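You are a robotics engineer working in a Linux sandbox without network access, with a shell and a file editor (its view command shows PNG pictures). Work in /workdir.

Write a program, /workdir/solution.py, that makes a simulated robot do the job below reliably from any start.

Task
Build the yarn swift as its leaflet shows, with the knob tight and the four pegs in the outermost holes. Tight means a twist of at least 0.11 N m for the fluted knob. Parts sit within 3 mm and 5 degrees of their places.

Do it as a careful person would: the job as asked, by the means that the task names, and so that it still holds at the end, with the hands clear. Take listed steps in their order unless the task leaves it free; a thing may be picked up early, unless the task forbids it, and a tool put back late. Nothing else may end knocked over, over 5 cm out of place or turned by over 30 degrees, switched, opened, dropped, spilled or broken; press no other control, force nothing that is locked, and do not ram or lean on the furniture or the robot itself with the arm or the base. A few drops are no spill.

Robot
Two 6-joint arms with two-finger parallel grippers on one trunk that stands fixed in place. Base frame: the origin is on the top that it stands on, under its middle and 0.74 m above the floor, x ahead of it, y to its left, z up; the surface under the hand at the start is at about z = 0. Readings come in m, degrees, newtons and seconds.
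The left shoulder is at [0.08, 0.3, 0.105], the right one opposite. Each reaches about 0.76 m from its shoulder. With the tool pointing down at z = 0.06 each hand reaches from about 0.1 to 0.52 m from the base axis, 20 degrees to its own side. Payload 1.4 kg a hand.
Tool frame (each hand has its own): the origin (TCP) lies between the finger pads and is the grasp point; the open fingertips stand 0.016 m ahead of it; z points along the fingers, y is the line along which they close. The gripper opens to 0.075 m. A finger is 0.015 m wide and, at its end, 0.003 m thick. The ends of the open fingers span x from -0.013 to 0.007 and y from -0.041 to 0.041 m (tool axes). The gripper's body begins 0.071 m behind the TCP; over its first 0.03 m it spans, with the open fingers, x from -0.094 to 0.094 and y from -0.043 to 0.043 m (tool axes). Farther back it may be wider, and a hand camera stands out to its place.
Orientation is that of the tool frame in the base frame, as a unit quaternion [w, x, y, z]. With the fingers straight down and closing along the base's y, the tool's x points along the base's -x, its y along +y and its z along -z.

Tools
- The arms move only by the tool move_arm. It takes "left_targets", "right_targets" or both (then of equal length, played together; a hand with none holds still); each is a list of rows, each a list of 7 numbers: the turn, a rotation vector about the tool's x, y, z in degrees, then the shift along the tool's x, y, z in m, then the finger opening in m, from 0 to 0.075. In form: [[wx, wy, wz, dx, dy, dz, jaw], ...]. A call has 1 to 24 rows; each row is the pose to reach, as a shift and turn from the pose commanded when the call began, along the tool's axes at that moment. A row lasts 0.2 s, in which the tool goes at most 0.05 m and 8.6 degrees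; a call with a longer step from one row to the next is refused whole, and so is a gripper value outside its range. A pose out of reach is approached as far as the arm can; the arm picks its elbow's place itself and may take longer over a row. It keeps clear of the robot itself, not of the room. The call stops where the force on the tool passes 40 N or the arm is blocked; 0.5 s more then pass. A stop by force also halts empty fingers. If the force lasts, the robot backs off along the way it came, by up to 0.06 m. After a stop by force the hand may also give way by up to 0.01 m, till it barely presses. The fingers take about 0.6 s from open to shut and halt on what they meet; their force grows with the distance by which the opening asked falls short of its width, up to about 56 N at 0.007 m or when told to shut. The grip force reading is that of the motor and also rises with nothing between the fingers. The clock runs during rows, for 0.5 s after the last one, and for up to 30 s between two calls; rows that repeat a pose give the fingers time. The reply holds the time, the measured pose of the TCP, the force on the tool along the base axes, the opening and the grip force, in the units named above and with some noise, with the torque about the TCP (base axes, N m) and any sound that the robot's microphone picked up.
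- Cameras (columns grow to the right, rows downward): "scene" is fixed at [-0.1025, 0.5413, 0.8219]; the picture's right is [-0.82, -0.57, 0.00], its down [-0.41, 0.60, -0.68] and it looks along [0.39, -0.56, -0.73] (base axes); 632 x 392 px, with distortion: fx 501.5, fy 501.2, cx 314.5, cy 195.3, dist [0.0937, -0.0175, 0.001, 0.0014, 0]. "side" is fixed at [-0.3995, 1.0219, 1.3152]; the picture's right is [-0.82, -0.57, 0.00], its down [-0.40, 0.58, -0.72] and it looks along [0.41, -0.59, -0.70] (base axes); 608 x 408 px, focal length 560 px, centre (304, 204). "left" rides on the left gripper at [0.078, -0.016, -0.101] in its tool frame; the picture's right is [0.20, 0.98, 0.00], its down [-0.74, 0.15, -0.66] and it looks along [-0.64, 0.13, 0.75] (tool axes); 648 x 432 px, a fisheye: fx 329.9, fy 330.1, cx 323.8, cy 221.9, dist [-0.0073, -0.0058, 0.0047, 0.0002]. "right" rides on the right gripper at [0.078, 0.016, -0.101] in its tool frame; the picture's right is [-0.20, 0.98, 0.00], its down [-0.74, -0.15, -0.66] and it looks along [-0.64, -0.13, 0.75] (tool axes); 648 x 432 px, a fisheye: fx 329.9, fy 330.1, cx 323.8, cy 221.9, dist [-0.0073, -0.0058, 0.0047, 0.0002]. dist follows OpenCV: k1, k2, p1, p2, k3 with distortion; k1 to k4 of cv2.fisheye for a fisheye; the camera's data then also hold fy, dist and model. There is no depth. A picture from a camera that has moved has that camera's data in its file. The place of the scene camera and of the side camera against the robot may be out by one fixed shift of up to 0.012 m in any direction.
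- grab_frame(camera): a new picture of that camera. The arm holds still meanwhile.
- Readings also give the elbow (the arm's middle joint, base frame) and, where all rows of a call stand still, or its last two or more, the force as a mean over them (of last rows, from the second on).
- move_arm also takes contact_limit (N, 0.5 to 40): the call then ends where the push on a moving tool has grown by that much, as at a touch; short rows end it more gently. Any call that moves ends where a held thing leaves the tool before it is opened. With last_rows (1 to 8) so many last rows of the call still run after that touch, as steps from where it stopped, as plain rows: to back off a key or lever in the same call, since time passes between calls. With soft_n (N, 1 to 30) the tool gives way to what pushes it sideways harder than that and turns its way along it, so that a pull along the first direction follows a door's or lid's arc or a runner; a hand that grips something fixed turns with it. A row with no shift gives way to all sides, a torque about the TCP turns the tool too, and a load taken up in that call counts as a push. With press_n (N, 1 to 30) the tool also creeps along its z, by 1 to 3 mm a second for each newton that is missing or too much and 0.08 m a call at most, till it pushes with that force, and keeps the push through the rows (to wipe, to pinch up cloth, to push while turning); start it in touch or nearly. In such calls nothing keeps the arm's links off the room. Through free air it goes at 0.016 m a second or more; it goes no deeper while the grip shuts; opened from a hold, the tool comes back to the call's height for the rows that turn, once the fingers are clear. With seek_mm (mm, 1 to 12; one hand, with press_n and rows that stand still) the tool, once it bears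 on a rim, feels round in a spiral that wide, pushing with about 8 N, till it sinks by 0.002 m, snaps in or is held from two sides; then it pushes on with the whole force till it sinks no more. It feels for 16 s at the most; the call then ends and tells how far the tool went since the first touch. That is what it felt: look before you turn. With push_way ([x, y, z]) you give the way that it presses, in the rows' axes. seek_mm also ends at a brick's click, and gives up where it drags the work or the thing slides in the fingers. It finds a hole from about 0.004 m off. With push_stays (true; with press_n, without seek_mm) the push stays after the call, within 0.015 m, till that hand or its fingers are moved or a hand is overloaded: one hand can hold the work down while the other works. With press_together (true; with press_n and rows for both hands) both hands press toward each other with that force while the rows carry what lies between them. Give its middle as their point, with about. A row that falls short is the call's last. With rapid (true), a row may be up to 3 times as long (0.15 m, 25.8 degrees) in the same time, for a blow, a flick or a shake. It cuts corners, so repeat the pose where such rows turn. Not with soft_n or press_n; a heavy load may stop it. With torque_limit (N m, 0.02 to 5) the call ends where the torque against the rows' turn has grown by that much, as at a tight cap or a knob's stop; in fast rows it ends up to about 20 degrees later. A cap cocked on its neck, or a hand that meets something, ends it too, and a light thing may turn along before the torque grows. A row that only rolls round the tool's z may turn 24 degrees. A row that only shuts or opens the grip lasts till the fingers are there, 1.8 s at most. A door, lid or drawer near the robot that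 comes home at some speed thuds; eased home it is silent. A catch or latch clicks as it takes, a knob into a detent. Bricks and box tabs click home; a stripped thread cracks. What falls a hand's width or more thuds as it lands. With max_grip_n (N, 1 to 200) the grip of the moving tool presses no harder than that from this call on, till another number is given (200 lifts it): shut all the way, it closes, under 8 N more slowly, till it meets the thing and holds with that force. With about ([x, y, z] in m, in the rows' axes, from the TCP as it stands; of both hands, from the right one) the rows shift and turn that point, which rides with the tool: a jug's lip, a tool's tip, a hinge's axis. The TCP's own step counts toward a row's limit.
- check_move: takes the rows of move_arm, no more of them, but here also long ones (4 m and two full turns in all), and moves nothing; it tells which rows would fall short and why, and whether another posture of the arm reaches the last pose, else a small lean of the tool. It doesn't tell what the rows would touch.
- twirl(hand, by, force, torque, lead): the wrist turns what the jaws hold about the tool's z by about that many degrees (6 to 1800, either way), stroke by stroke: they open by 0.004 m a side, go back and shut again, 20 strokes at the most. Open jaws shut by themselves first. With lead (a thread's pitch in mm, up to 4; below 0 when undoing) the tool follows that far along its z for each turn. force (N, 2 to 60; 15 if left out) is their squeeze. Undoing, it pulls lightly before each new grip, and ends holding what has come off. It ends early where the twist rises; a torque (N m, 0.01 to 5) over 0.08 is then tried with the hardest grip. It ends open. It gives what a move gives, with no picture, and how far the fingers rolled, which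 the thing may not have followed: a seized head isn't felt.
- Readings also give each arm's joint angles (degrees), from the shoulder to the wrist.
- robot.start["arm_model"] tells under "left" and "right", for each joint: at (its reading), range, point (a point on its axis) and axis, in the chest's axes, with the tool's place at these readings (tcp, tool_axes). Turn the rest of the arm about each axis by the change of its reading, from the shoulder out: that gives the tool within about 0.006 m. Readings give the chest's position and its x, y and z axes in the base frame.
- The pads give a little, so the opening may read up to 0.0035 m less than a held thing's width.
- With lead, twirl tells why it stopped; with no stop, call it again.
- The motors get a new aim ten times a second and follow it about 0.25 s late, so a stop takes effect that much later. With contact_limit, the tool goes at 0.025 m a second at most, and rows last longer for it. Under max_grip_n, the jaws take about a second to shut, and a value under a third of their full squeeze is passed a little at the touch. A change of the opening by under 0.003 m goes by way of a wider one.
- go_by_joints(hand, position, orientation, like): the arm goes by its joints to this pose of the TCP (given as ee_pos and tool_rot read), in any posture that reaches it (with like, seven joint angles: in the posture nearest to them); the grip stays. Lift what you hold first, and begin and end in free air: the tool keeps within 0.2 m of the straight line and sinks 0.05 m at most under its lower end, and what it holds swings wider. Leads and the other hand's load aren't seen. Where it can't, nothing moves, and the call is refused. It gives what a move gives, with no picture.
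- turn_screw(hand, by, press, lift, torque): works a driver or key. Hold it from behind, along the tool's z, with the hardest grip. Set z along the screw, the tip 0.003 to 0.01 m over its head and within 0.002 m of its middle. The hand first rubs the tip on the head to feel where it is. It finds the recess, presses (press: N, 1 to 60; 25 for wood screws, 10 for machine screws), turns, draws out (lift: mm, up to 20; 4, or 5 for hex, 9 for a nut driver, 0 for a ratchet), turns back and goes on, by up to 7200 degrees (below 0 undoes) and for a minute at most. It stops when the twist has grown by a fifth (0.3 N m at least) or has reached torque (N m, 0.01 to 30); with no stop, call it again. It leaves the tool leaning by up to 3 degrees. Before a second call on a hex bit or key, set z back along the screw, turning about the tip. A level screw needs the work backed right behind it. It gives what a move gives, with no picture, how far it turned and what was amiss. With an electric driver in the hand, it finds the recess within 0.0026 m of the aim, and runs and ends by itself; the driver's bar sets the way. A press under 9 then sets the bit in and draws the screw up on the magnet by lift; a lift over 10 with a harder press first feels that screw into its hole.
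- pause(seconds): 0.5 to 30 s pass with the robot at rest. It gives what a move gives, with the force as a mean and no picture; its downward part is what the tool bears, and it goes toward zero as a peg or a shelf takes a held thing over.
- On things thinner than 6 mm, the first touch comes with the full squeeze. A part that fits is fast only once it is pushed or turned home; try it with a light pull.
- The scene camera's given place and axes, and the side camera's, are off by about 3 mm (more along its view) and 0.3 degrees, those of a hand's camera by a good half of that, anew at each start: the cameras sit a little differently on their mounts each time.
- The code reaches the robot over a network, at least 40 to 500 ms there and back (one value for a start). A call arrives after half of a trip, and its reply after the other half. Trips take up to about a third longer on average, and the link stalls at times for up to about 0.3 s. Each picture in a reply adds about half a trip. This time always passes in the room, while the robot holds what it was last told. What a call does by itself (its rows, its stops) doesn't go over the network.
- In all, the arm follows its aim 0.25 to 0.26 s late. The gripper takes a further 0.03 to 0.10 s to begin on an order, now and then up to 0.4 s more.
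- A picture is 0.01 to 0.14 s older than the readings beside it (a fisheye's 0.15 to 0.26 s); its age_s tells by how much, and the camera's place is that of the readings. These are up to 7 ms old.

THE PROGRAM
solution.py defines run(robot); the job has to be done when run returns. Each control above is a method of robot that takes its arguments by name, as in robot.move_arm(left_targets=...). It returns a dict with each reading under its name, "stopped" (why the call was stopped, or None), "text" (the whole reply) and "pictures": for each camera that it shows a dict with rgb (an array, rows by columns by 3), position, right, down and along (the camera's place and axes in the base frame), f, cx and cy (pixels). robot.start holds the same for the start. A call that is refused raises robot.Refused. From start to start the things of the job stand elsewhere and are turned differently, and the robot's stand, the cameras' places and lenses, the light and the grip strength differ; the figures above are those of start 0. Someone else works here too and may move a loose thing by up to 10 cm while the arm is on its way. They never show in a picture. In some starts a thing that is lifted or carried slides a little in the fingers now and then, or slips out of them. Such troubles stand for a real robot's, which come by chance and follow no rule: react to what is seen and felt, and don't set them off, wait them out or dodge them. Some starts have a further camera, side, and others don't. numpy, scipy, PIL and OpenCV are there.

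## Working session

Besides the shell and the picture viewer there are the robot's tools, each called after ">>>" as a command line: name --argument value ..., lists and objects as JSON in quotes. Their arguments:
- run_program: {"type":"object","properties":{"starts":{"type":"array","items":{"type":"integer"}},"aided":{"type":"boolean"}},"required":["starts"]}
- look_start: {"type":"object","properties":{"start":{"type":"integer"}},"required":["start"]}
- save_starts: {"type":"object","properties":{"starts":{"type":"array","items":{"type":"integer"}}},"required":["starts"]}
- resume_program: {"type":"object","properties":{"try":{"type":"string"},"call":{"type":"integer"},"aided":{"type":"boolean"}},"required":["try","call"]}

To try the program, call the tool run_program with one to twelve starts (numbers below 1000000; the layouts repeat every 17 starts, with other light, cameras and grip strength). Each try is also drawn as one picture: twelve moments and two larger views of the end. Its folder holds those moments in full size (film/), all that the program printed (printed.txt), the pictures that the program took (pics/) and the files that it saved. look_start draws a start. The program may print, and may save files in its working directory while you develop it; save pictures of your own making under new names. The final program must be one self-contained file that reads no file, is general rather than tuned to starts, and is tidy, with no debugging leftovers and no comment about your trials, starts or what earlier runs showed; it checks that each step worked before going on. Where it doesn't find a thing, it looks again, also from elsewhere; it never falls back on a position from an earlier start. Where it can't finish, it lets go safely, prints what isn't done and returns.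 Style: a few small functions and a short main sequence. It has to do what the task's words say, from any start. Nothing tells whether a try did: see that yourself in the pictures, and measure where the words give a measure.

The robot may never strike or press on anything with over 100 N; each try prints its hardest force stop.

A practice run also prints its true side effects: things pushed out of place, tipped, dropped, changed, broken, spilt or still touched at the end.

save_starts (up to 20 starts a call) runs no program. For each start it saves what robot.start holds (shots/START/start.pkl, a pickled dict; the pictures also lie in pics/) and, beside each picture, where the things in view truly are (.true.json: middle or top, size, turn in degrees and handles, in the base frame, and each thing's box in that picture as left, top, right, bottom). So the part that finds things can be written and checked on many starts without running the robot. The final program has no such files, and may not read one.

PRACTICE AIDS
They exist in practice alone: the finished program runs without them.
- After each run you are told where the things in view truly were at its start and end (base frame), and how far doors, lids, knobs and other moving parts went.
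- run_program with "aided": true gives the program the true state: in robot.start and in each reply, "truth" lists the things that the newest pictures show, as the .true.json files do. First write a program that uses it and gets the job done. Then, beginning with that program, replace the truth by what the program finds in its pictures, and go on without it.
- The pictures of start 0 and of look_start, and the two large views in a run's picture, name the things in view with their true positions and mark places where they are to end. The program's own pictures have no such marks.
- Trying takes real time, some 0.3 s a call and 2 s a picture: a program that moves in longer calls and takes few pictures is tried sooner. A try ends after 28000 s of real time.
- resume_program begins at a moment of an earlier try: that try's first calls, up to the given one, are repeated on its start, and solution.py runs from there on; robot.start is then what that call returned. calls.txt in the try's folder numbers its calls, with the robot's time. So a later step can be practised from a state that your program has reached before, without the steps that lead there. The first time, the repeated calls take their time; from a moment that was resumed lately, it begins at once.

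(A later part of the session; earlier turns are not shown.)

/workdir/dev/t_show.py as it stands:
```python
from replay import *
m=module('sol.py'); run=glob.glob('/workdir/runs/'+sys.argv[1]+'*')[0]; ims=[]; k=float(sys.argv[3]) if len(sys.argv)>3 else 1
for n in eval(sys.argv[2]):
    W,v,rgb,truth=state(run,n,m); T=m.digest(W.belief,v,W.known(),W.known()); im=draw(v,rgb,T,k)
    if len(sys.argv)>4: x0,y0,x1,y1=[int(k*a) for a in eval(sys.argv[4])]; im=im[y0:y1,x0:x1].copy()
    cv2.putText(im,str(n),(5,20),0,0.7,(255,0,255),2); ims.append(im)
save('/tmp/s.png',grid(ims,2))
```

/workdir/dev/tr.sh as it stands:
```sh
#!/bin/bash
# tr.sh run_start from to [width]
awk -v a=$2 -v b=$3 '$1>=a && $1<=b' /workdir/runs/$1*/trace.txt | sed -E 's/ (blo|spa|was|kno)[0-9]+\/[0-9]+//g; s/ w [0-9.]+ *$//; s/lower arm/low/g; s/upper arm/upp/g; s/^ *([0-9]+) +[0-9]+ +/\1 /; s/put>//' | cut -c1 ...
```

View /tmp/s.png

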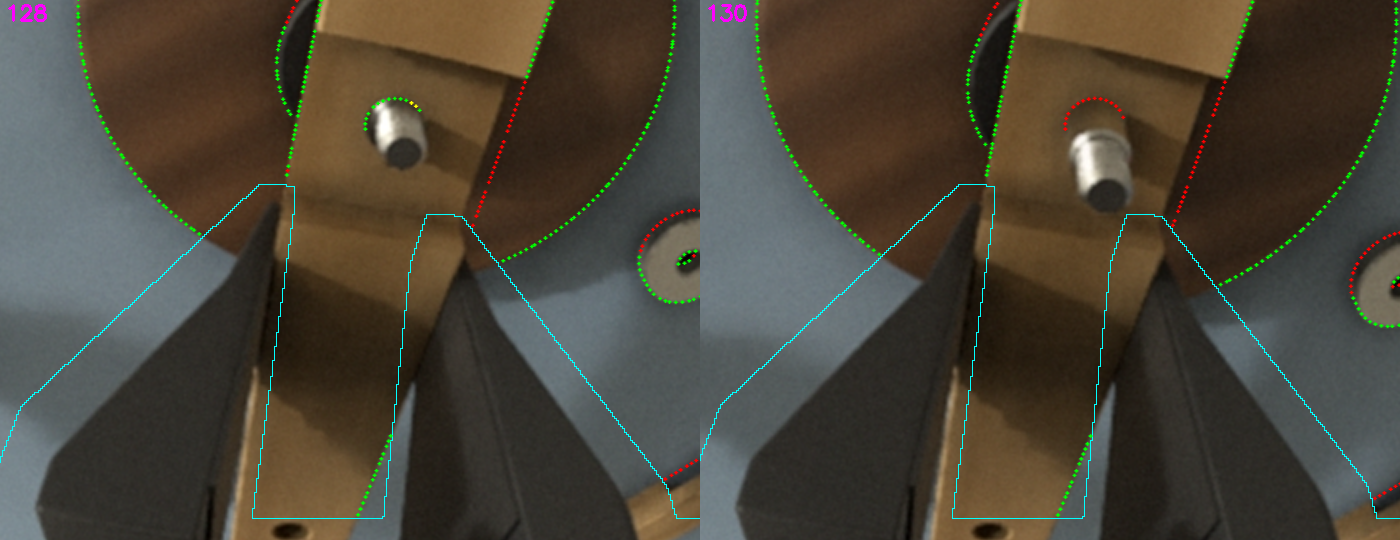

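```bash
cd /workdir/dev; cat src/30_vision.py; sed -n 1,149p src/20_filter.py
```

```text
# ---------------------------------------------------------------- pictures

BLEED = 0.6  # pixels by which blur carries an edge to its dark side, for each unit of contrast
FINGER = np.array([[6, 0, 16], [-7, 0, 16], [6, 3, 16], [-7, 3, 16], [6, 0, -66], [6, 30, -50],
                   [6, 30, -66], [-55, 0, -52], [-55, 30, -66], [-55, 0, -66]]) / 1000


def sample(image, pixels):
    pixels = np.float32(pixels)
    return cv2.remap(image, pixels[..., 0], pixels[..., 1], cv2.INTER_LINEAR)


def likeness(colour, tones):
    """How well pixels fit a colour. Tones are red - green, green - blue and green, as logarithms
    and with those of the table taken off."""
    red, yellow, light = np.moveaxis(tones, -1, 0)
    warm = red + yellow
    if colour == "table":
        return ramp(abs(warm), 0.14, 0.07) * ramp(light, -1.0, -0.7)
    if colour == "black":
        return ramp(light, -0.5, -0.8) * ramp(warm, 0.55, 0.4)
    if colour == "white":
        return (ramp(light, -1.3, -0.9) + ramp(light, -0.35, 0)) / 2 * ramp(warm, 0.06, 0.14) * ramp(warm, 0.55, 0.4)
    if colour == "red":
        return ramp(red - yellow, 0.3, 0.6)
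    wood = ramp(warm, 0.3, 0.5) * ramp(red - yellow, 0.5, 0.3)
    return wood * (ramp(light, -1.3, -0.8) if colour == "light wood" else ramp(light, -0.1, -0.45))


class View:
    """A picture of a hand camera."""

    def __init__(self, arm, picture, jaw, earlier=None):
        self.arm, self.read_tool = arm, arm.latest
        self.focal, self.centre = [picture["f"], picture["fy"]], [picture["cx"], picture["cy"]]
        self.distortion = np.r_[picture["dist"][::-1], 1]
        rgb = cv2.GaussianBlur(np.float32(picture["rgb"]), (0, 0), 0.7)
        self.clear = self.clear_area(rgb, jaw)
        self.glare = cv2.dilate(np.uint8(rgb[..., 1] > 238), np.ones((11, 11))) > 0
        red, green, blue = np.moveaxis(np.log(rgb + 8), -1, 0)
        tones = np.stack([red - green, green - blue, green], -1)
        self.table = self.table_tone(tones, earlier)
        self.tones = tones - self.table

    def pixels(self, points):
        """Projects points that are given in the camera's axes."""
        radius = np.hypot(points[..., 0], points[..., 1]) + 1e-12
        angle = np.arctan2(radius, points[..., 2])
        scale = angle * np.polyval(self.distortion, np.minimum(angle, 1.4) ** 2) / radius
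        return points[..., :2] * scale[..., None] * self.focal + self.centre

    def clear_area(self, rgb, jaw):
        """Where neither the gripper nor the rim of the lens is in the way."""
        height, width = rgb.shape[:2]
        rows, columns = np.mgrid[:height, :width]
        clear = np.uint8(np.hypot(columns - self.centre[0], rows - self.centre[1]) < 0.54 * width)
        clear[int(0.75 * height):, int(0.17 * width):int(0.83 * width)] = 0
        for side in (1, -1):
            finger = (FINGER + [0, jaw / 2, 0]) * [1, side, 1]
            corners = self.pixels(apply(inv(self.arm.mount @ self.arm.camera.offset), finger))
            cv2.fillConvexPoly(clear, cv2.convexHull(np.int32(corners)), 0)
        return np.float32(cv2.erode(clear, np.ones((11, 11)), borderValue=0))

    def table_tone(self, tones, earlier):
        """The table is the bluest large surface. Its hue stays, its brightness follows the exposure."""
        tones = cv2.blur(tones, (5, 5))[::4, ::4][self.clear[::4, ::4] > 0]
        tones = tones[tones[:, 2] > np.log(60)]
        warm = tones[:, 0] + tones[:, 1]
        if earlier is None:
            return np.median(tones[warm < np.percentile(warm, 8) + 0.1], 0)
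        table = tones[abs(warm - earlier[0] - earlier[1]) < 0.06]
        return np.float32([*earlier[:2], np.median(table[:, 2])]) if len(table) > 300 else earlier

    def recall(self):
        """Sets the arm's model to the moment of this picture and gives the camera's pose."""
        self.arm.take(self.read_tool)
        return self.arm.camera.pose


class Trace:
    """The visible points of one outline, and where the picture has edges near them."""

    def __init__(self, view, camera, part, shape, points):
        self.view, self.part, self.shape = view, part, shape
        pixels = view.pixels(apply(inv(camera), points))
        tangent = np.roll(pixels, -1, 0) - np.roll(pixels, 1, 0)
        length = norm(tangent, axis=1) + 1e-9
        self.points, self.pixels = points, pixels
        self.normals = tangent[:, ::-1] * [1, -1] / length[:, None]
        spaced = np.diff(np.cumsum(length) // 6, prepend=-1) > 0
        self.select(spaced & (sample(view.clear, pixels[None])[0] > 0.99))

    def select(self, chosen):
        self.points, self.pixels, self.normals = self.points[chosen], self.pixels[chosen], self.normals[chosen]

    def linearise(self, camera):
        """How each point moves across the outline, in pixels, with a twist of its part."""
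        nudged = self.view.pixels(apply(inv(camera), self.points + 1e-5 * np.eye(3)[:, None]))
        slope = np.einsum("kni,ni->nk", nudged - self.pixels, self.normals) / 1e-5
        self.slopes = np.hstack([slope, np.radians(np.cross(self.points, slope))])
        self.jacobian = self.part.jacobian() - self.view.arm.camera.jacobian()

    def search(self, covariance, widest, narrowing):
        """Finds the best edge across the outline at each point, within what the belief allows."""
        doubt = np.einsum("ni,ij,nj->n", self.slopes, self.jacobian @ covariance @ self.jacobian.T, self.slopes)
        self.window = np.clip(narrowing * np.minimum(2 * np.sqrt(abs(doubt)), widest), 1.5, None)
        steps = np.arange(-4 - int(1.5 * self.window.max()), 5 + int(1.5 * self.window.max()))
        across = self.pixels[:, None] + steps[:, None] * self.normals[:, None]
        sideways = self.normals[:, None, ::-1] * [1, -1]
        tones = sum(sample(self.view.tones, across + k * sideways) for k in (-1, 0, 1)) / 3
        contrast = norm((tones[:, 2:] - tones[:, :-2]) * [2, 2, 0.7], axis=2)
        fit = likeness(self.shape.colour, tones)
        if self.part.kind == "knob" and self.part.parent is self.view.arm.tool:
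            fit = np.maximum(fit, 0.4)  # seen from so low, its glossy top mirrors the room
        strength = contrast[:, 1:-1] * fit[:, :-4] * (1 - 0.6 * fit[:, 4:])
        strength *= (contrast[:, 1:-1] >= contrast[:, :-2]) & (contrast[:, 1:-1] >= contrast[:, 2:])
        strength *= sample(self.view.clear, across[:, 2:-2])
        best = np.argmax(np.sqrt(strength) * np.exp(-0.3 * (steps[2:-2] / self.window[:, None]) ** 2), 1)
        each = np.arange(len(best))
        before, peak, after = (contrast[each, best + k] for k in range(3))
        between = 0.5 * (before - after) / np.minimum(before - 2 * peak + after, -1e-6)
        bleed = BLEED * (tones[each, best + 4, 2] - tones[each, best, 2])
        self.misses = steps[best + 2] + np.clip(between, -0.5, 0.5) + bleed
        self.found = strength[each, best] > 0.09

    def evidence(self, step):
        """Information matrix and vector, with outliers and a common widening of the outline left out."""
        rest = self.misses - self.slopes @ (self.jacobian @ step)
        weight = self.found / (1 + (rest / (0.45 * self.window)) ** 2)
        weight /= (0.3 * self.window) ** 2 * max(1, len(rest) / 25)
        rows = np.hstack([self.slopes, self.misses[:, None]])
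        mean = weight @ rows
        sums = rows.T * weight @ rows - np.outer(mean, mean) / (weight.sum() + 1 / 0.5 ** 2)
        return self.jacobian.T @ sums[:6, :6] @ self.jacobian, self.jacobian.T @ sums[:6, 6]

    def agrees(self):
        """Which points lie on an edge. The round, shadowed rim of the foot is less sharp than the others."""
        return self.found & (abs(self.misses) < (2.6 if self.part.kind == "foot" else 1.5))


def visible_traces(view, parts, others):
    """The outlines of the parts, less what is hidden or lies before something of the same colour."""
    camera, traces = view.arm.camera.pose, []
    for part in parts:
        pose = part.pose
        outlines = [(shape, shape.outline(origin(inv(pose) @ camera))) for shape in part.shapes if shape.colour]
        traces += [Trace(view, camera, part, shape, apply(pose, points)) for shape, points in outlines if len(points)]
    traces = [trace for trace in traces if len(trace.points)]
    if not traces:
        return []
    rays = np.vstack([trace.points for trace in traces]) - origin(camera)
    reach = norm(rays, axis=1)
    owner = np.repeat(np.arange(len(traces)), [len(trace.points) for trace in traces])
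    visible = reach < 0.75
    for part in others:
        seen = inv(part.pose)
        for solid in part.solids:
            depth = solid.depth(origin(seen @ camera), rays / reach[:, None] @ seen[:3, :3].T)
            itself = [t.part is part and (t.shape is solid or isinstance(t.shape, Hole)) for t in traces]
            alike = [t.shape.colour == solid.colour and isinstance(t.shape, Solid) for t in traces]
            limit = np.where(np.array(alike)[owner], 10, reach - 0.003)
            visible &= np.array(itself)[owner] | (depth > limit)
    for k, trace in enumerate(traces):
        trace.select(visible[owner == k])
    return [trace for trace in traces if len(trace.points) >= 4]


def fit_outlines(belief, view, parts, others, widest):
    """Corrects the belief till the outlines of the parts lie on the edges of the picture."""
    saved, correction, narrowing, fine_rounds = belief.save(), np.zeros(Belief.SIZE), 1.0, 0
    covariance, traces = belief.covariance, []
    while fine_rounds < 2:
        traces, step = visible_traces(view, parts, others), np.zeros(Belief.SIZE)
        if not traces:
            break
        for trace in traces:
            trace.linearise(view.arm.camera.pose)
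            trace.search(belief.covariance, widest, narrowing)
        for _ in range(3):
            matrix, vector = map(sum, zip(*(trace.evidence(step) for trace in traces)))
            covariance = belief.posterior(matrix)
            step = covariance @ (vector + matrix @ correction) - correction
        correction += step
        belief.restore(saved, correction)
        narrowing *= 0.6
        fine_rounds += max(trace.window.max() for trace in traces) <= 2
    belief.covariance = covariance
    return traces


def support(traces, longest=40):
    """How much of the outlines lies on edges, and how much should; long outlines count less."""
    weights = np.array([min(len(trace.points), longest) for trace in traces])
    return np.array([weights @ [trace.agrees().mean() for trace in traces], weights.sum()])


def share(traces):
    agreeing, expected = support(traces)
    return agreeing / max(expected, 1)


def of_part(traces, part):
    return [trace for trace in traces if trace.part is part]


def doubtful(traces, least):
    return [part for part in {trace.part for trace in traces} if share(of_part(traces, part)) < least]


def digest(belief, view, parts, others):
    """Takes in a picture and gives the traces. Parts that are not where they should be have no say."""
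    view.recall()
    before, fits = belief.save(), []
    for widest in (4, 40):
        belief.restore(before)
        traces = fit_outlines(belief, view, parts, others, widest)
        fits.append((support(traces)[0] - widest / 20, widest, traces, belief.save()))
        if not doubtful(traces, 0.7):
            break
    _, widest, traces, after = max(fits, key=itemgetter(0))
    astray = doubtful(traces, 0.45)
    belief.restore(before if astray else after)
    if astray:
        traces = [trace for trace in traces if trace.part in astray]
        traces += fit_outlines(belief, view, [part for part in parts if part not in astray], others, widest)
    return traces


# ---------------------------------------------------------------- what is known about the poses

def spread(x=0.0, y=0.0, z=0.0, rx=0.0, ry=0.0, rz=0.0):
    """Standard deviations of a pose along and about its own axes, given in mm and degrees."""
    return np.array([x / 1000, y / 1000, z / 1000, rx, ry, rz])


class Belief:
    """An error-state Kalman filter over a tree of frames."""

    SIZE = 6 * 32

    def __init__(self):
        self.frames, self.covariance = [], np.zeros((self.SIZE, self.SIZE))

    def save(self):
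        return self.covariance.copy(), [(frame.parent, frame.offset) for frame in self.frames]

    def restore(self, saved, correction=None):
        self.covariance = saved[0].copy()
        for frame, (parent, offset) in zip(self.frames, saved[1]):
            frame.parent, frame.offset = parent, offset
            if correction is not None and correction[frame.rows].any():
                frame.offset = offset @ from_twist(correction[frame.rows])

    def posterior(self, information):
        covariance = np.linalg.solve(np.eye(self.SIZE) + self.covariance @ information, self.covariance)
        return (covariance + covariance.T) / 2

    def observe(self, frame, reference, pose, deviation):
        """Takes in that the frame has this pose in the reference; a deviation of 0 leaves it open."""
        weight = np.where(deviation > 0, 1 / np.maximum(deviation, 1e-9) ** 2, 0)
        rows = inv(adjoint(frame.pose)) @ (frame.jacobian() - reference.jacobian())
        miss = to_twist(inv(frame.pose) @ reference.pose @ pose)
        self.covariance = self.posterior(rows.T * weight @ rows)
        self.restore(self.save(), self.covariance @ (rows.T * weight @ miss))


class Frame:
    """A pose in the tree: that of its parent, then a given step, then an uncertain offset."""

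    def __init__(self, belief, parent, given=np.eye(4), deviation=spread()):
        self.belief, self.given = belief, given
        self.rows = slice(6 * len(belief.frames), 6 * len(belief.frames) + 6)
        belief.frames.append(self)
        self.reset(parent, np.eye(4), deviation)

    @property
    def pose(self):
        step = self.given @ self.offset
        return self.parent.pose @ step if self.parent else step

    def jacobian(self):
        matrix = self.parent.jacobian() if self.parent else np.zeros((6, Belief.SIZE))
        matrix[:, self.rows] = adjoint(self.pose)
        return matrix

    def rides_on(self, other):
        return self is other or (self.parent is not None and self.parent.rides_on(other))

    def reset(self, parent, offset, deviation):
        self.parent, self.offset = parent, offset
        self.loosen(deviation, keep=0.0)

    def loosen(self, deviation, keep=1.0):
        covariance = self.belief.covariance
        covariance[self.rows] *= keep
        covariance[:, self.rows] *= keep
        covariance[self.rows, self.rows] += np.diag(deviation ** 2)

    def jostle(self, deviation):
        """Like loosen, but along and about the axes of the parent."""
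        change = inv(adjoint(self.offset)) * deviation
        self.belief.covariance[self.rows, self.rows] += change @ change.T

    def attach(self, parent):
        """Changes the parent and keeps the pose and all that is known about it."""
        change = np.eye(Belief.SIZE)
        change[self.rows] = inv(adjoint(self.pose)) @ (self.jacobian() - parent.jacobian())
        self.belief.covariance = change @ self.belief.covariance @ change.T
        self.offset, self.parent = inv(parent.pose) @ self.pose, parent


class Part(Frame):
    """A part of the kit. It has no parent as long as its place is not known."""

    def __init__(self, belief, kind):
        super().__init__(belief, None)
        self.become(kind)

    def become(self, kind):
        self.kind, self.shapes = kind, SHAPES[kind]
        self.solids = [shape for shape in self.shapes if isinstance(shape, Solid)]
        self.is_long = self.solids[0].half[X] > self.solids[0].half[Y]


class Arm:
    """The model of one robot arm, with the errors of its base, its joints and its camera."""

    PLAY = spread(0.7, 0.7, 0.7, 0.2, 0.2, 0.2)

    def __init__(self, table, name, start):
        belief, self.name, self.side = table.belief, name, 1 if name == "left" else -1
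        self.stand = shift(0.06, 0.3 * self.side, 0.105)
        self.park = np.array([0, 0.17, 0.2, 0, 30, 0])
        self.base = link = Frame(belief, table, self.stand, spread(13, 6, 7, 0.5, 1, 0.4))
        self.links = []
        for (_, axis), error in zip(LINKS, (0.5, 0.7, 0.8, 3, 2, 2.5)):
            link = Frame(belief, link, deviation=error * np.eye(6)[3 + axis])
            self.links.append(link)
        self.tool = Frame(belief, link, FLANGE, self.PLAY)
        tool = self.read_tool(start)
        self.mount = inv(tool) @ camera_pose(start["pictures"][name])
        self.camera = Frame(belief, self.tool, self.mount, spread(1.5, 1.5, 1.5, 0.25, 0.25, 0.25))
        self.joints = joints_for(inv(self.stand) @ tool)
        self.note(tool)
        belief.observe(self.tool, table, tool, spread(4, 4, 4))

    def read_tool(self, reply):
        w, x, y, z = reply[self.name + "_tool_rot"]
        return pose_of(reply[self.name + "_ee_pos"], Rotation.from_quat([x, y, z, w]).as_matrix())

    def note(self, read_tool):
        self.latest = read_tool
        self.take(read_tool)

    def take(self, read_tool):
        """Follows a reading. The farther the arm has gone, the less is known of its play."""
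        joints = joints_for(inv(self.stand) @ read_tool)
        keep = 0.99 * np.exp(-norm(joints - self.joints) / 25)
        self.joints = joints
        for frame, (link, axis), angle in zip(self.links, LINKS, joints):
            frame.given = link @ turn(axis, angle)
        self.tool.offset = from_twist(keep * to_twist(self.tool.offset))
        self.tool.loosen(np.sqrt(1 - keep ** 2) * self.PLAY, keep)

    def errors(self):
        return np.array([to_twist(frame.offset)[3 + axis] for frame, (_, axis) in zip(self.links, LINKS)])

    def readings_at(self, tools):
        """What the joints read when the tool truly has these poses."""
        return joints_for(inv(self.base.pose) @ tools @ inv(self.tool.offset)) - self.errors()


def camera_pose(picture):
    axes = np.array([picture["right"], picture["down"], picture["along"]]).T
    return pose_of(picture["position"], Rotation.from_matrix(axes).as_matrix())
```

```bash
cd /workdir/dev; export OMP_NUM_THREADS=1 OPENBLAS_NUM_THREADS=1; ./tr.sh 040_start117 322 392 250 | sed -E 's/ (peg|foo)[0-9]+\/[0-9]+//g' | grep -E 'LOOK|===|!!!' | cut -c1-200; timeout 500 python replay.py /workdir/runs/040_start117 versions/v09.py 441 2>&1 | tail -1; python t_show.py 040_start117 "[390,440]" 2.5 "(190,100,470,330)"
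```

```text
324 LOOK check_seat low100/40 peg err [-4.3 4.4 1.7] tilt 0.3/0 low err [-4.6 3.4 0.4] tilt 0.1/0 yaw 0.5
324 === PICK peg left [433.1 296.7 9.3] posture [-0.51 0.37 0.12 11.02 25.15 -0.00]
326 LOOK pick peg err [-4.3 4.8 0.0] tilt 0.1/0
330 LOOK pick peg err [-4.8 5.3 0.0] tilt 0.1/0
338 LOOK pick peg*100/51  inhand [49.1 -0.6 104.6] peg err [-4.9 5.4 0.7] tilt 0.5/1
338 === PUT peg left [-17.4 158.2 53.2] posture [-118.68 0.16 0.17 10.96 25.19 0.42]
341 LOOK plug_in>align upp100/63 low99/70 peg*94/61  inhand [53.5 -1.5 102.2] off [2.0 10.5 31.2] peg err [-5.0 4.4 0.6] tilt 2.4/1 low err [-5.6 2.3 0.3] tilt 0.2/0 yaw 0.4
349 LOOK plug_in>align upp100/64 low100/83 peg*75/60  inhand [53.7 -1.5 102.0] off [-0.9 0.2 26.7] peg err [-5.1 4.4 1.3] tilt 0.2/2 low err [-5.4 2.6 0.3] tilt 0.1/0 yaw 0.5
356 LOOK plug_in upp99/64 low99/83 peg*83/60  inhand [54.7 -1.6 101.4] off [-0.2 0.5 16.0] peg err [-5.1 4.6 1.3] tilt 0.2/2 low err [-6.2 2.7 -0.6] tilt 2.5/2 yaw -0.2
358 LOOK plug_in>align upp99/64 low99/79 peg*75/60  inhand [54.7 -1.6 101.5] off [-1.2 -0.9 33.8] peg err [-4.6 4.4 1.3] tilt 0.1/3 low err [-5.5 2.6 0.3] tilt 0.1/0 yaw -0.1
366 LOOK plug_in>align upp99/64 low99/81 peg*77/60  inhand [55.0 -1.6 101.2] off [0.1 0.2 22.0] peg err [-4.4 5.0 1.5] tilt 0.2/3 low err [-5.5 2.3 0.3] tilt 0.1/0 yaw -0.1
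375 LOOK plug_in upp100/64 low99/82 peg*94/60  inhand [55.5 -1.5 101.0] off [-0.7 1.8 16.2] peg err [-4.8 5.6 1.3] tilt 0.1/3 low err [-5.7 2.7 -0.6] tilt 3.1/3 yaw 0.5
377 LOOK plug_in>align upp99/64 low99/84 peg*71/60  inhand [55.5 -1.5 100.9] off [-0.1 2.1 31.4] peg err [-4.8 5.5 1.2] tilt 0.2/3 low err [-5.7 2.4 0.3] tilt 0.1/0 yaw 0.2
385 LOOK plug_in>align upp99/64 low99/82 peg*77/60  inhand [55.2 -1.5 101.0] off [-1.4 0.1 20.9] peg err [-4.2 5.4 1.4] tilt 0.1/3 low err [-4.8 2.7 0.3] tilt 0.2/0 yaw 0.4
390 LOOK plug_in upp100/64 low99/81 peg*92/60  inhand [55.9 -1.8 100.7] off [-0.2 1.5 16.2] peg err [-4.4 5.5 1.2] tilt 0.3/3 low err [-6.0 2.7 -0.6] tilt 3.0/3 yaw 0.4
392 LOOK plug_in>align upp99/64 low99/84 peg*71/60  inhand [56.0 -1.7 100.6] off [-0.2 1.8 29.2] peg err [-3.9 6.0 0.9] tilt 0.3/3 low err [-5.0 3.0 0.3] tilt 0.1/0 yaw 0.6
104
```

View /tmp/s.png

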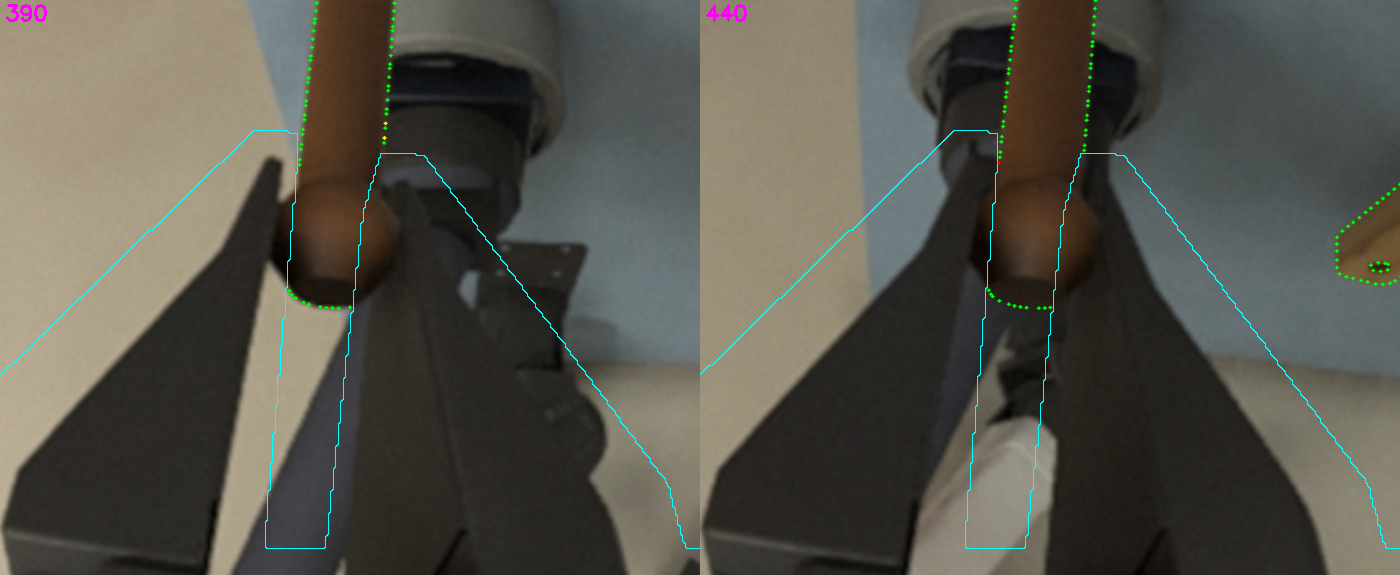

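```bash
cd /workdir/dev; ls; wc -l src/*; ls ../runs | tail -30
```

```text
ba0.py
ba7.pkl
base.py
build.py
cal7.txt
col.py
ed.py
em0.py
exp.py
exp_base.py
exp_body.py
exp_catch.py
exp_k.py
exp_near.py
exp_near2.py
exp_near3.py
exp_p.py
exp_step.py
fing.py
fit0.py
geo.py
hook.py
kin0.py
lay.py
lint.py
mask_left.npy
mask_right.npy
mkstate.py
mont.py
off.py
poses7.pkl
replay.py
resume.py
sol.py
src
t1.py
t2.py
t_al.py
t_b90.py
t_b91.py
t_b92.py
t_b93.py
t_b94.py
t_b95.py
t_base.py
t_base2.py
t_base3.py
t_base4.py
t_det.py
t_dry.py
t_ev.py
t_fr.py
t_fr2.py
t_gap.py
t_gap2.py
t_gl.py
t_hook.py
t_ins.py
t_l5.py
t_l5b.py
t_lf.py
t_miss.py
t_mv.py
t_near.py
t_osc.py
t_osc2.py
t_peg.py
t_peg2.py
t_peg3.py
t_pl.py
t_px.py
t_r.py
t_red.py
t_rm.py
t_room.py
t_rooms.py
t_sag.py
t_seq.py
t_show.py
t_sl.py
t_st.py
t_x.py
t_y.py
t_z.py
tr.sh
versions
vis.py
  234 src/10_geometry.py
  149 src/20_filter.py
  228 src/30_vision.py
  231 src/40_search.py
  551 src/50_plan.py
  235 src/60_motion.py
  353 src/70_job.py
 1981 total
033_start60
034_start60
035_start60
036_start101
036_start85
036_start86
036_start87
036_start88
036_start89
036_start90
036_start91
036_start93
036_start97
036_start98
036_start99
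037_start90
038_start88
039_start97
040_start104
040_start105
040_start106
040_start107
040_start109
040_start110
040_start111
040_start112
040_start113
040_start114
040_start117
040_start118
```

```bash
cd /workdir/dev; cat src/70_job.py
```

```text
# ---------------------------------------------------------------- taking and putting

def grasp(hand, part, grip, handling):
    hand.travel(shift(z=handling.lift) @ part.pose @ grip, handling.opening)
    for height, tolerance in ((0.025, 0.003), (0, 0.001)):
        watch(hand, part)
        hand.settle(shift(z=height) @ part.pose @ grip, tolerance)
    hand.set_jaw(0.0)
    if not handling.fits(hand.width):
        raise Trouble(f"the grip on the {part.kind} is {1000 * hand.width:.0f} mm wide")


def release(hand, opening, rise):
    """Takes the strain off the arm, opens the fingers and goes up."""
    hand.glide(hand.pose)
    hand.bias = np.zeros(6)
    hand.set_jaw(opening)
    hand.rise(rise)


def pick(hand, part, grip):
    world, handling, tool = hand.world, HANDLING[part.kind], hand.arm.tool
    grasp(hand, part, grip, handling)
    raised = shift(z=handling.lift) @ part.pose @ grip
    part.attach(tool)
    part.jostle(spread(0.7, 2, 0.5, 1, 1, 2))
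    part.loosen(spread(rz=15 * (part is world.knob)))
    world.belief.observe(tool, part, grip, spread(0, 0.3, 0, 0.5 * (part.kind != "peg"), 0, 0.5 * (handling is BAR)))
    hand.settle(raised, 0.004)
    hand.look()
    check_hold(hand)


def tool_above(part, seat, height):
    """The pose of the tool that holds a part this high above a seat."""
    return shift(z=height) @ seat.pose @ inv(part.offset)


def offset_from(seat, part):
    return origin(inv(seat.pose) @ part.pose)


def align(hand, part, seat, tolerance):
    """Looks and corrects, till the part is just above the entry of its seat."""
    for k in range(5):
        watch(hand, seat.parent)
        miss = norm(offset_from(seat, part)[:2])
        above = 0.006 if miss < 0.01 else 0.012
        hand.settle(tool_above(part, seat, seat.entry + above), tolerance, origin(part.offset))
        if k and miss < 0.001 + 2 * tolerance:
            return
    raise Trouble(f"the {part.kind} does not come in line with its place")


def lower_to(hand, goal, seat, tilt=0.1):
    """Lowers the part in the hand, and sees how high above its seat it has stayed."""
    hand.glide(goal, 0.25)
    expect_play(hand.world, hand.world.base_of(seat.parent), tilt)
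    hand.look()
    check_hold(hand)
    return offset_from(seat, hand.load)[Z]


def wiggle(seed):
    """Small shifts and rocking turns about a point in a part, which swell and fade."""
    time = np.linspace(0, 2 * np.pi, 25)
    phases = np.random.default_rng(seed).uniform(0, 2 * np.pi, (5, 1))
    x, y, yaw, roll, pitch = np.sin(np.outer([2.3, 1.7, 2.5, 1, 1.3], time) + phases) * np.sin(time / 2) ** 0.4
    rocking = turn(Z, 3 * yaw) @ turn(X, 3 * roll) @ turn(Y, 3 * pitch)
    return shift(0.006 * x, 0.006 * y, 0.015) @ rocking @ shift(z=-0.015)


def slide_down(hand, part, seat):
    """Lowers a part stroke by stroke. Where it catches, the hand wiggles it. A ring slides the last bit by itself."""
    height, catches = offset_from(seat, part)[Z], 0
    low_enough = {"spacer": 0.007, "washer": 0.007, "knob": 0.001}.get(part.kind, 0.0035)
    while catches < 9:
        before, aim = height, height - 0.014 if height > 0.017 else -0.003
        height = lower_to(hand, tool_above(part, seat, aim), seat)
        if aim < 0 and height < low_enough:
            return
        if height > before - 0.004:
            hand.follow(tool_above(part, seat.moved(wiggle(catches)), max(height - 0.008, -0.003)), 0.3)
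            height, catches = offset_from(seat, part)[Z], catches + 1
    raise Trouble(f"the {part.kind} does not go down")


def plug_in(hand, peg, seat):
    """Sets a peg in its hole. If it stands on the rim instead, the touch shows how far off the aim was:
    the tip lies where the line of sight to it meets the rim's level."""
    aim = seat
    for _ in range(4):
        align(hand, peg, aim, 0.0005)
        if (lower_to(hand, tool_above(peg, aim, 0.006), seat, tilt=2) < 0.011
                and lower_to(hand, shift(z=-0.008) @ hand.pose, seat, tilt=2) < 0.0055):
            return
        tip, eye = offset_from(seat, peg), origin(inv(seat.pose) @ hand.pose @ hand.arm.mount)
        tip = eye + (tip - eye) * (seat.entry - eye[Z]) / (tip[Z] - eye[Z])
        aim = aim.moved(shift(*np.clip(-0.7 * tip[:2], -0.002, 0.002)))
        hand.rise(0.025)
    raise Trouble("the peg does not find its hole")


def put(hand, part, seat):
    hand.travel(tool_above(part, seat, seat.hover))
    if seat.parent is hand.world.table:
        hand.glide(tool_above(part, seat, -0.003), 0.2)
    elif part.kind == "peg":
        plug_in(hand, part, seat)
    else:
        align(hand, part, seat, 0.001)
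        slide_down(hand, part, seat)
    release(hand, HANDLING[part.kind].opening, seat.hover)
    check_seat(hand, part, seat)


def check_seat(hand, part, seat):
    """Sees that a part which was let go sits in its place."""
    world, on_table = hand.world, seat.parent is hand.world.table
    part.reset(seat.parent, seat.offset, world.LYING if on_table else spread(0.5, 0.5, 3, 1.5, 1.5, 3))
    expect_play(world, world.base_of(part))
    hand.look()
    miss = to_twist(inv(seat.offset) @ part.offset)
    if not hand.saw(part, 0.3) or miss[Z] > 0.003 or norm(miss[3:5]) > 6:
        raise Trouble(f"the {part.kind} does not sit in its place")
    if not on_table:
        world.belief.observe(part, seat.parent, seat.offset, spread(0.3, 0.3, 0.3, 1, 1))


def recover(hand, part, top):
    """After a failed step the hand rises to this height; if it has lost the part, it looks for it."""
    handling = HANDLING[part.kind]
    held = hand.load is part and handling.fits(hand.width)
    missed = hand.jaw == 0 and part.kind != "peg" and hand.width < (0.002 if hand.saw(part) else 0.012)
    lost = not held and (hand.load is part or missed)
    if lost:
        part.reset(None, part.pose, spread())
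    if not held:
        hand.set_jaw(handling.opening)
    if top > origin(hand.pose)[Z]:
        hand.rise(top - origin(hand.pose)[Z])
    expect_play(hand.world, hand.world.foot)
    if lost:
        search(hand, part, [], origin(part.pose))


def bring(world, hands, part, goals):
    """Takes a part to one of these seats, by way of a stopover if need be; with no seats, puts it down."""
    failures = in_this_grip = 0
    for _ in range(20):
        arm, grip, seat, spin = plan_move(world, part, goals if in_this_grip < 3 else [], failures)
        hand, taking = hands[arm], part.parent is not arm.tool
        start = seat_of(part) if taking else seat.moved(spin)
        top = origin(start.pose @ grip)[Z] + start.hover + 0.01
        try:
            if taking:
                pick(hand, part, grip)
            else:
                put(hand, part, start)
                if seat in goals or not goals:
                    return
        except Trouble as trouble:
            print(f"Trying again, because {trouble}.")
            failures, in_this_grip = failures + 1, in_this_grip + 1
            recover(hand, part, top)
        in_this_grip *= hand.load is part
        if failures > 8:
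            break
    raise Trouble(f"the {part.kind} could not be put in its place")


def drag(world, hands, part, end):
    """Slides a thing along the table to a pose. The hand bears most of the weight of the heavy foot."""
    margin, arm, handling, grip = plan_drag(world, part, end)
    if margin < 0:
        raise Trouble(f"there is no room to slide the {part.kind}")
    hand, relief = hands[arm], 0.018 if part is world.foot else 0.004
    try:
        grasp(hand, part, grip, handling)
        hand.follow(shift(z=relief) @ slides(part.pose, end[None])[:, 0] @ grip, 0.2)
        part.reset(world.table, laid_flat(hand.pose @ inv(grip)), world.LYING)
    finally:
        release(hand, handling.opening, handling.lift)
    watch(hand, part)


# ---------------------------------------------------------------- the steps of the leaflet

def pull_out(world, hands):
    """Slides the parts that are hard to lift where they lie to where there is room."""
    for part in (world.spacer, world.lower, world.upper, world.washer, world.knob):
        if part.parent is world.table and ease_of_lifting(world, part, part.pose[None]) < SNUG:
            if (end := choose_pull(world, part)) is not None:
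                drag(world, hands, part, end)


def make_room(world, hands):
    """Moves the foot and the small parts, if the steps to come would be cramped. Gives the foot's site."""
    site = choose_site(world)
    for part in (world.washer, world.knob):
        if not world.upper.rides_on(world.foot) and (places := better_places(world, part, site)):
            bring(world, hands, part, places)
    if not stands_at(world, site):
        if world.lower.rides_on(world.foot):
            drag(world, hands, world.foot, site)
        else:
            bring(world, hands, world.foot, [table_seat(world, site)])
    return site


def stack(world, hands, part):
    pull_out(world, hands)
    site = world.foot.pose if part is world.spacer else make_room(world, hands)
    bring(world, hands, part, [bolt_seat(world, part, heading_of(site))])


PITCH, KNOB_SEATED, KNOB_OPENING = 0.00125, 0.0775, 0.058
WRIST_GIVE, FIRM_TWIST = 5.7, 0.4  # degrees for each N m, and N m


def plan_stroke(world):
    """The arm, the grip and the headings of the longest roomy stroke that turns the knob clockwise."""
    headings, best = np.arange(360, -360, -5), (0,)
    for arm in world.arms:
        space = Space(world, arm, [world.foot], floor=0.07)
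        for tilt in (5, 10, 0, 15, 20, 25):
            grip = shift(z=0.1) @ turn(Y, -tilt) @ DOWN
            tools = shift(*origin(world.foot.pose)) @ turn(Z, headings) @ grip
            margins = np.minimum(space.margin(tools, 0.06), space.margin(shift(z=0.03) @ tools, 0.06))
            for degrees in (180, 120, 60):
                windows = np.lib.stride_tricks.sliding_window_view(margins, degrees // 5 + 1).min(1)
                score = min(windows.max(), 0.012) * (1 + degrees / 180)
                if score > best[0]:
                    best = score, arm, grip, headings[np.argmax(windows):][:degrees // 5 + 1]
    if best[0] < FEASIBLE:
        raise Trouble("no hand can turn the knob")
    return best[1:]


def turn_knob(hand, grip, headings):
    """One stroke and back. Gives the twist at its end, as told by the lag of the soft wrist."""
    knob = hand.world.knob

    def tools(headings):
        return shift(*origin(knob.pose)[:2]) @ turn(Z, headings) @ grip

    def heading():
        return headings[0] + 20 - (headings[0] + 20 - heading_of(hand.pose @ inv(grip))) % 360

    watch(hand, knob)
    hand.settle(tools(headings[0]), 0.0015)
    hand.set_jaw(0.0)
    if not HANDLING["knob"].fits(hand.width):
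        raise Trouble("the knob is not in the hand")
    begin = heading()
    if hand.follow(tools(headings), 0.8, torque_limit=0.2):
        hand.follow(tools([heading() - 5]), 0.3)
    twist, turned = (hand.command - hand.bias - hand.arm.joints)[5] / WRIST_GIVE, heading() - begin
    knob.offset = knob.offset @ turn(Z, turned) @ shift(z=PITCH * turned / 360)
    knob.loosen(spread(0.1, 0.1, 0.5, 0, 0, 10))
    hand.set_jaw(KNOB_OPENING)
    if twist < FIRM_TWIST:
        hand.follow(tools(np.r_[heading(), headings[headings > heading()][::-1]]))
    return twist


def tighten_knob(world, hands):
    """Turns the knob down stroke by stroke, till it sits on the washer and takes a firm twist."""
    for _ in range(4):
        if not world.knob.rides_on(world.foot):
            stack(world, hands, world.knob)
        arm, grip, headings = plan_stroke(world)
        hand = hands[arm]
        try:
            hand.travel(shift(*origin(world.knob.pose)[:2], 0.03) @ turn(Z, headings[0]) @ grip, KNOB_OPENING)
            for _ in range(3000 // (headings[0] - headings[-1])):
                if turn_knob(hand, grip, headings) >= FIRM_TWIST:
                    hand.rise(0.03)
                    watch(hand, world.knob)
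                    if origin(world.knob.offset)[Z] > KNOB_SEATED + 0.003:
                        raise Trouble("the knob sticks before it is down")
                    return
        except Trouble as trouble:
            print(f"Trying again, because {trouble}.")
            recover(hand, world.knob, 0.13)
    raise Trouble("the knob does not get tight")


def set_pegs(world, hands):
    """Fills the outermost holes, sharing out the pegs so that the moves are roomy."""
    for _ in pegs_to_do(world)[0]:
        make_room(world, hands)
        pegs, holes = pegs_to_do(world)
        direct, _ = rate_pegs(world, pegs, holes)
        rows, columns = linear_sum_assignment(unease(np.maximum(direct, 0)))
        k = np.argmax(direct[rows, columns])
        bring(world, hands, pegs[rows[k]], [holes[columns[k]]])
    if pegs_to_do(world)[0]:
        raise Trouble("a peg is not in its hole")


def put_down(world, hands):
    for hand in hands.values():
        if hand.load:
            bring(world, hands, hand.load, [])


def attempt(world, hands, step):
    """Does a step. If it fails and no part is lost, it is begun anew with empty hands."""
    for tries_left in (2, 1, 0):
        try:
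            return step(world, hands)
        except Trouble as trouble:
            if not tries_left or len(world.known()) < len(world.parts):
                raise
            print(f"Beginning the step anew, because {trouble}.")
            world.setbacks += 1
            put_down(world, hands)


def let_go(world, hands):
    """Puts down what a hand still holds and takes both hands away."""
    for action in [lambda: put_down(world, hands)] + [hand.park for hand in hands.values()]:
        try:
            action()
        except Exception as trouble:
            print(f"The hands are not clear, because {trouble}.")


STEPS = {"finding the parts": survey,
         "the spacer": lambda world, hands: stack(world, hands, world.spacer),
         "the lower arm": lambda world, hands: stack(world, hands, world.lower),
         "the upper arm": lambda world, hands: stack(world, hands, world.upper),
         "the washer": lambda world, hands: stack(world, hands, world.washer),
         "the knob": tighten_knob,
         "the pegs": set_pegs}


def run(robot):
    world, left_to_do = World(robot.start), list(STEPS)
    hands = {arm: Hand(robot, world, arm) for arm in world.arms}
    left, right = hands.values()
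    left.partner, right.partner = right, left
    try:
        while left_to_do:
            attempt(world, hands, STEPS[left_to_do[0]])
            del left_to_do[0]
        print("The yarn swift is built.")
    except Exception as trouble:  # whatever the cause, the hands still have to let go
        print(f"Stopped, because {trouble}. Not done: {', '.join(left_to_do)}.")
    let_go(world, hands)
```

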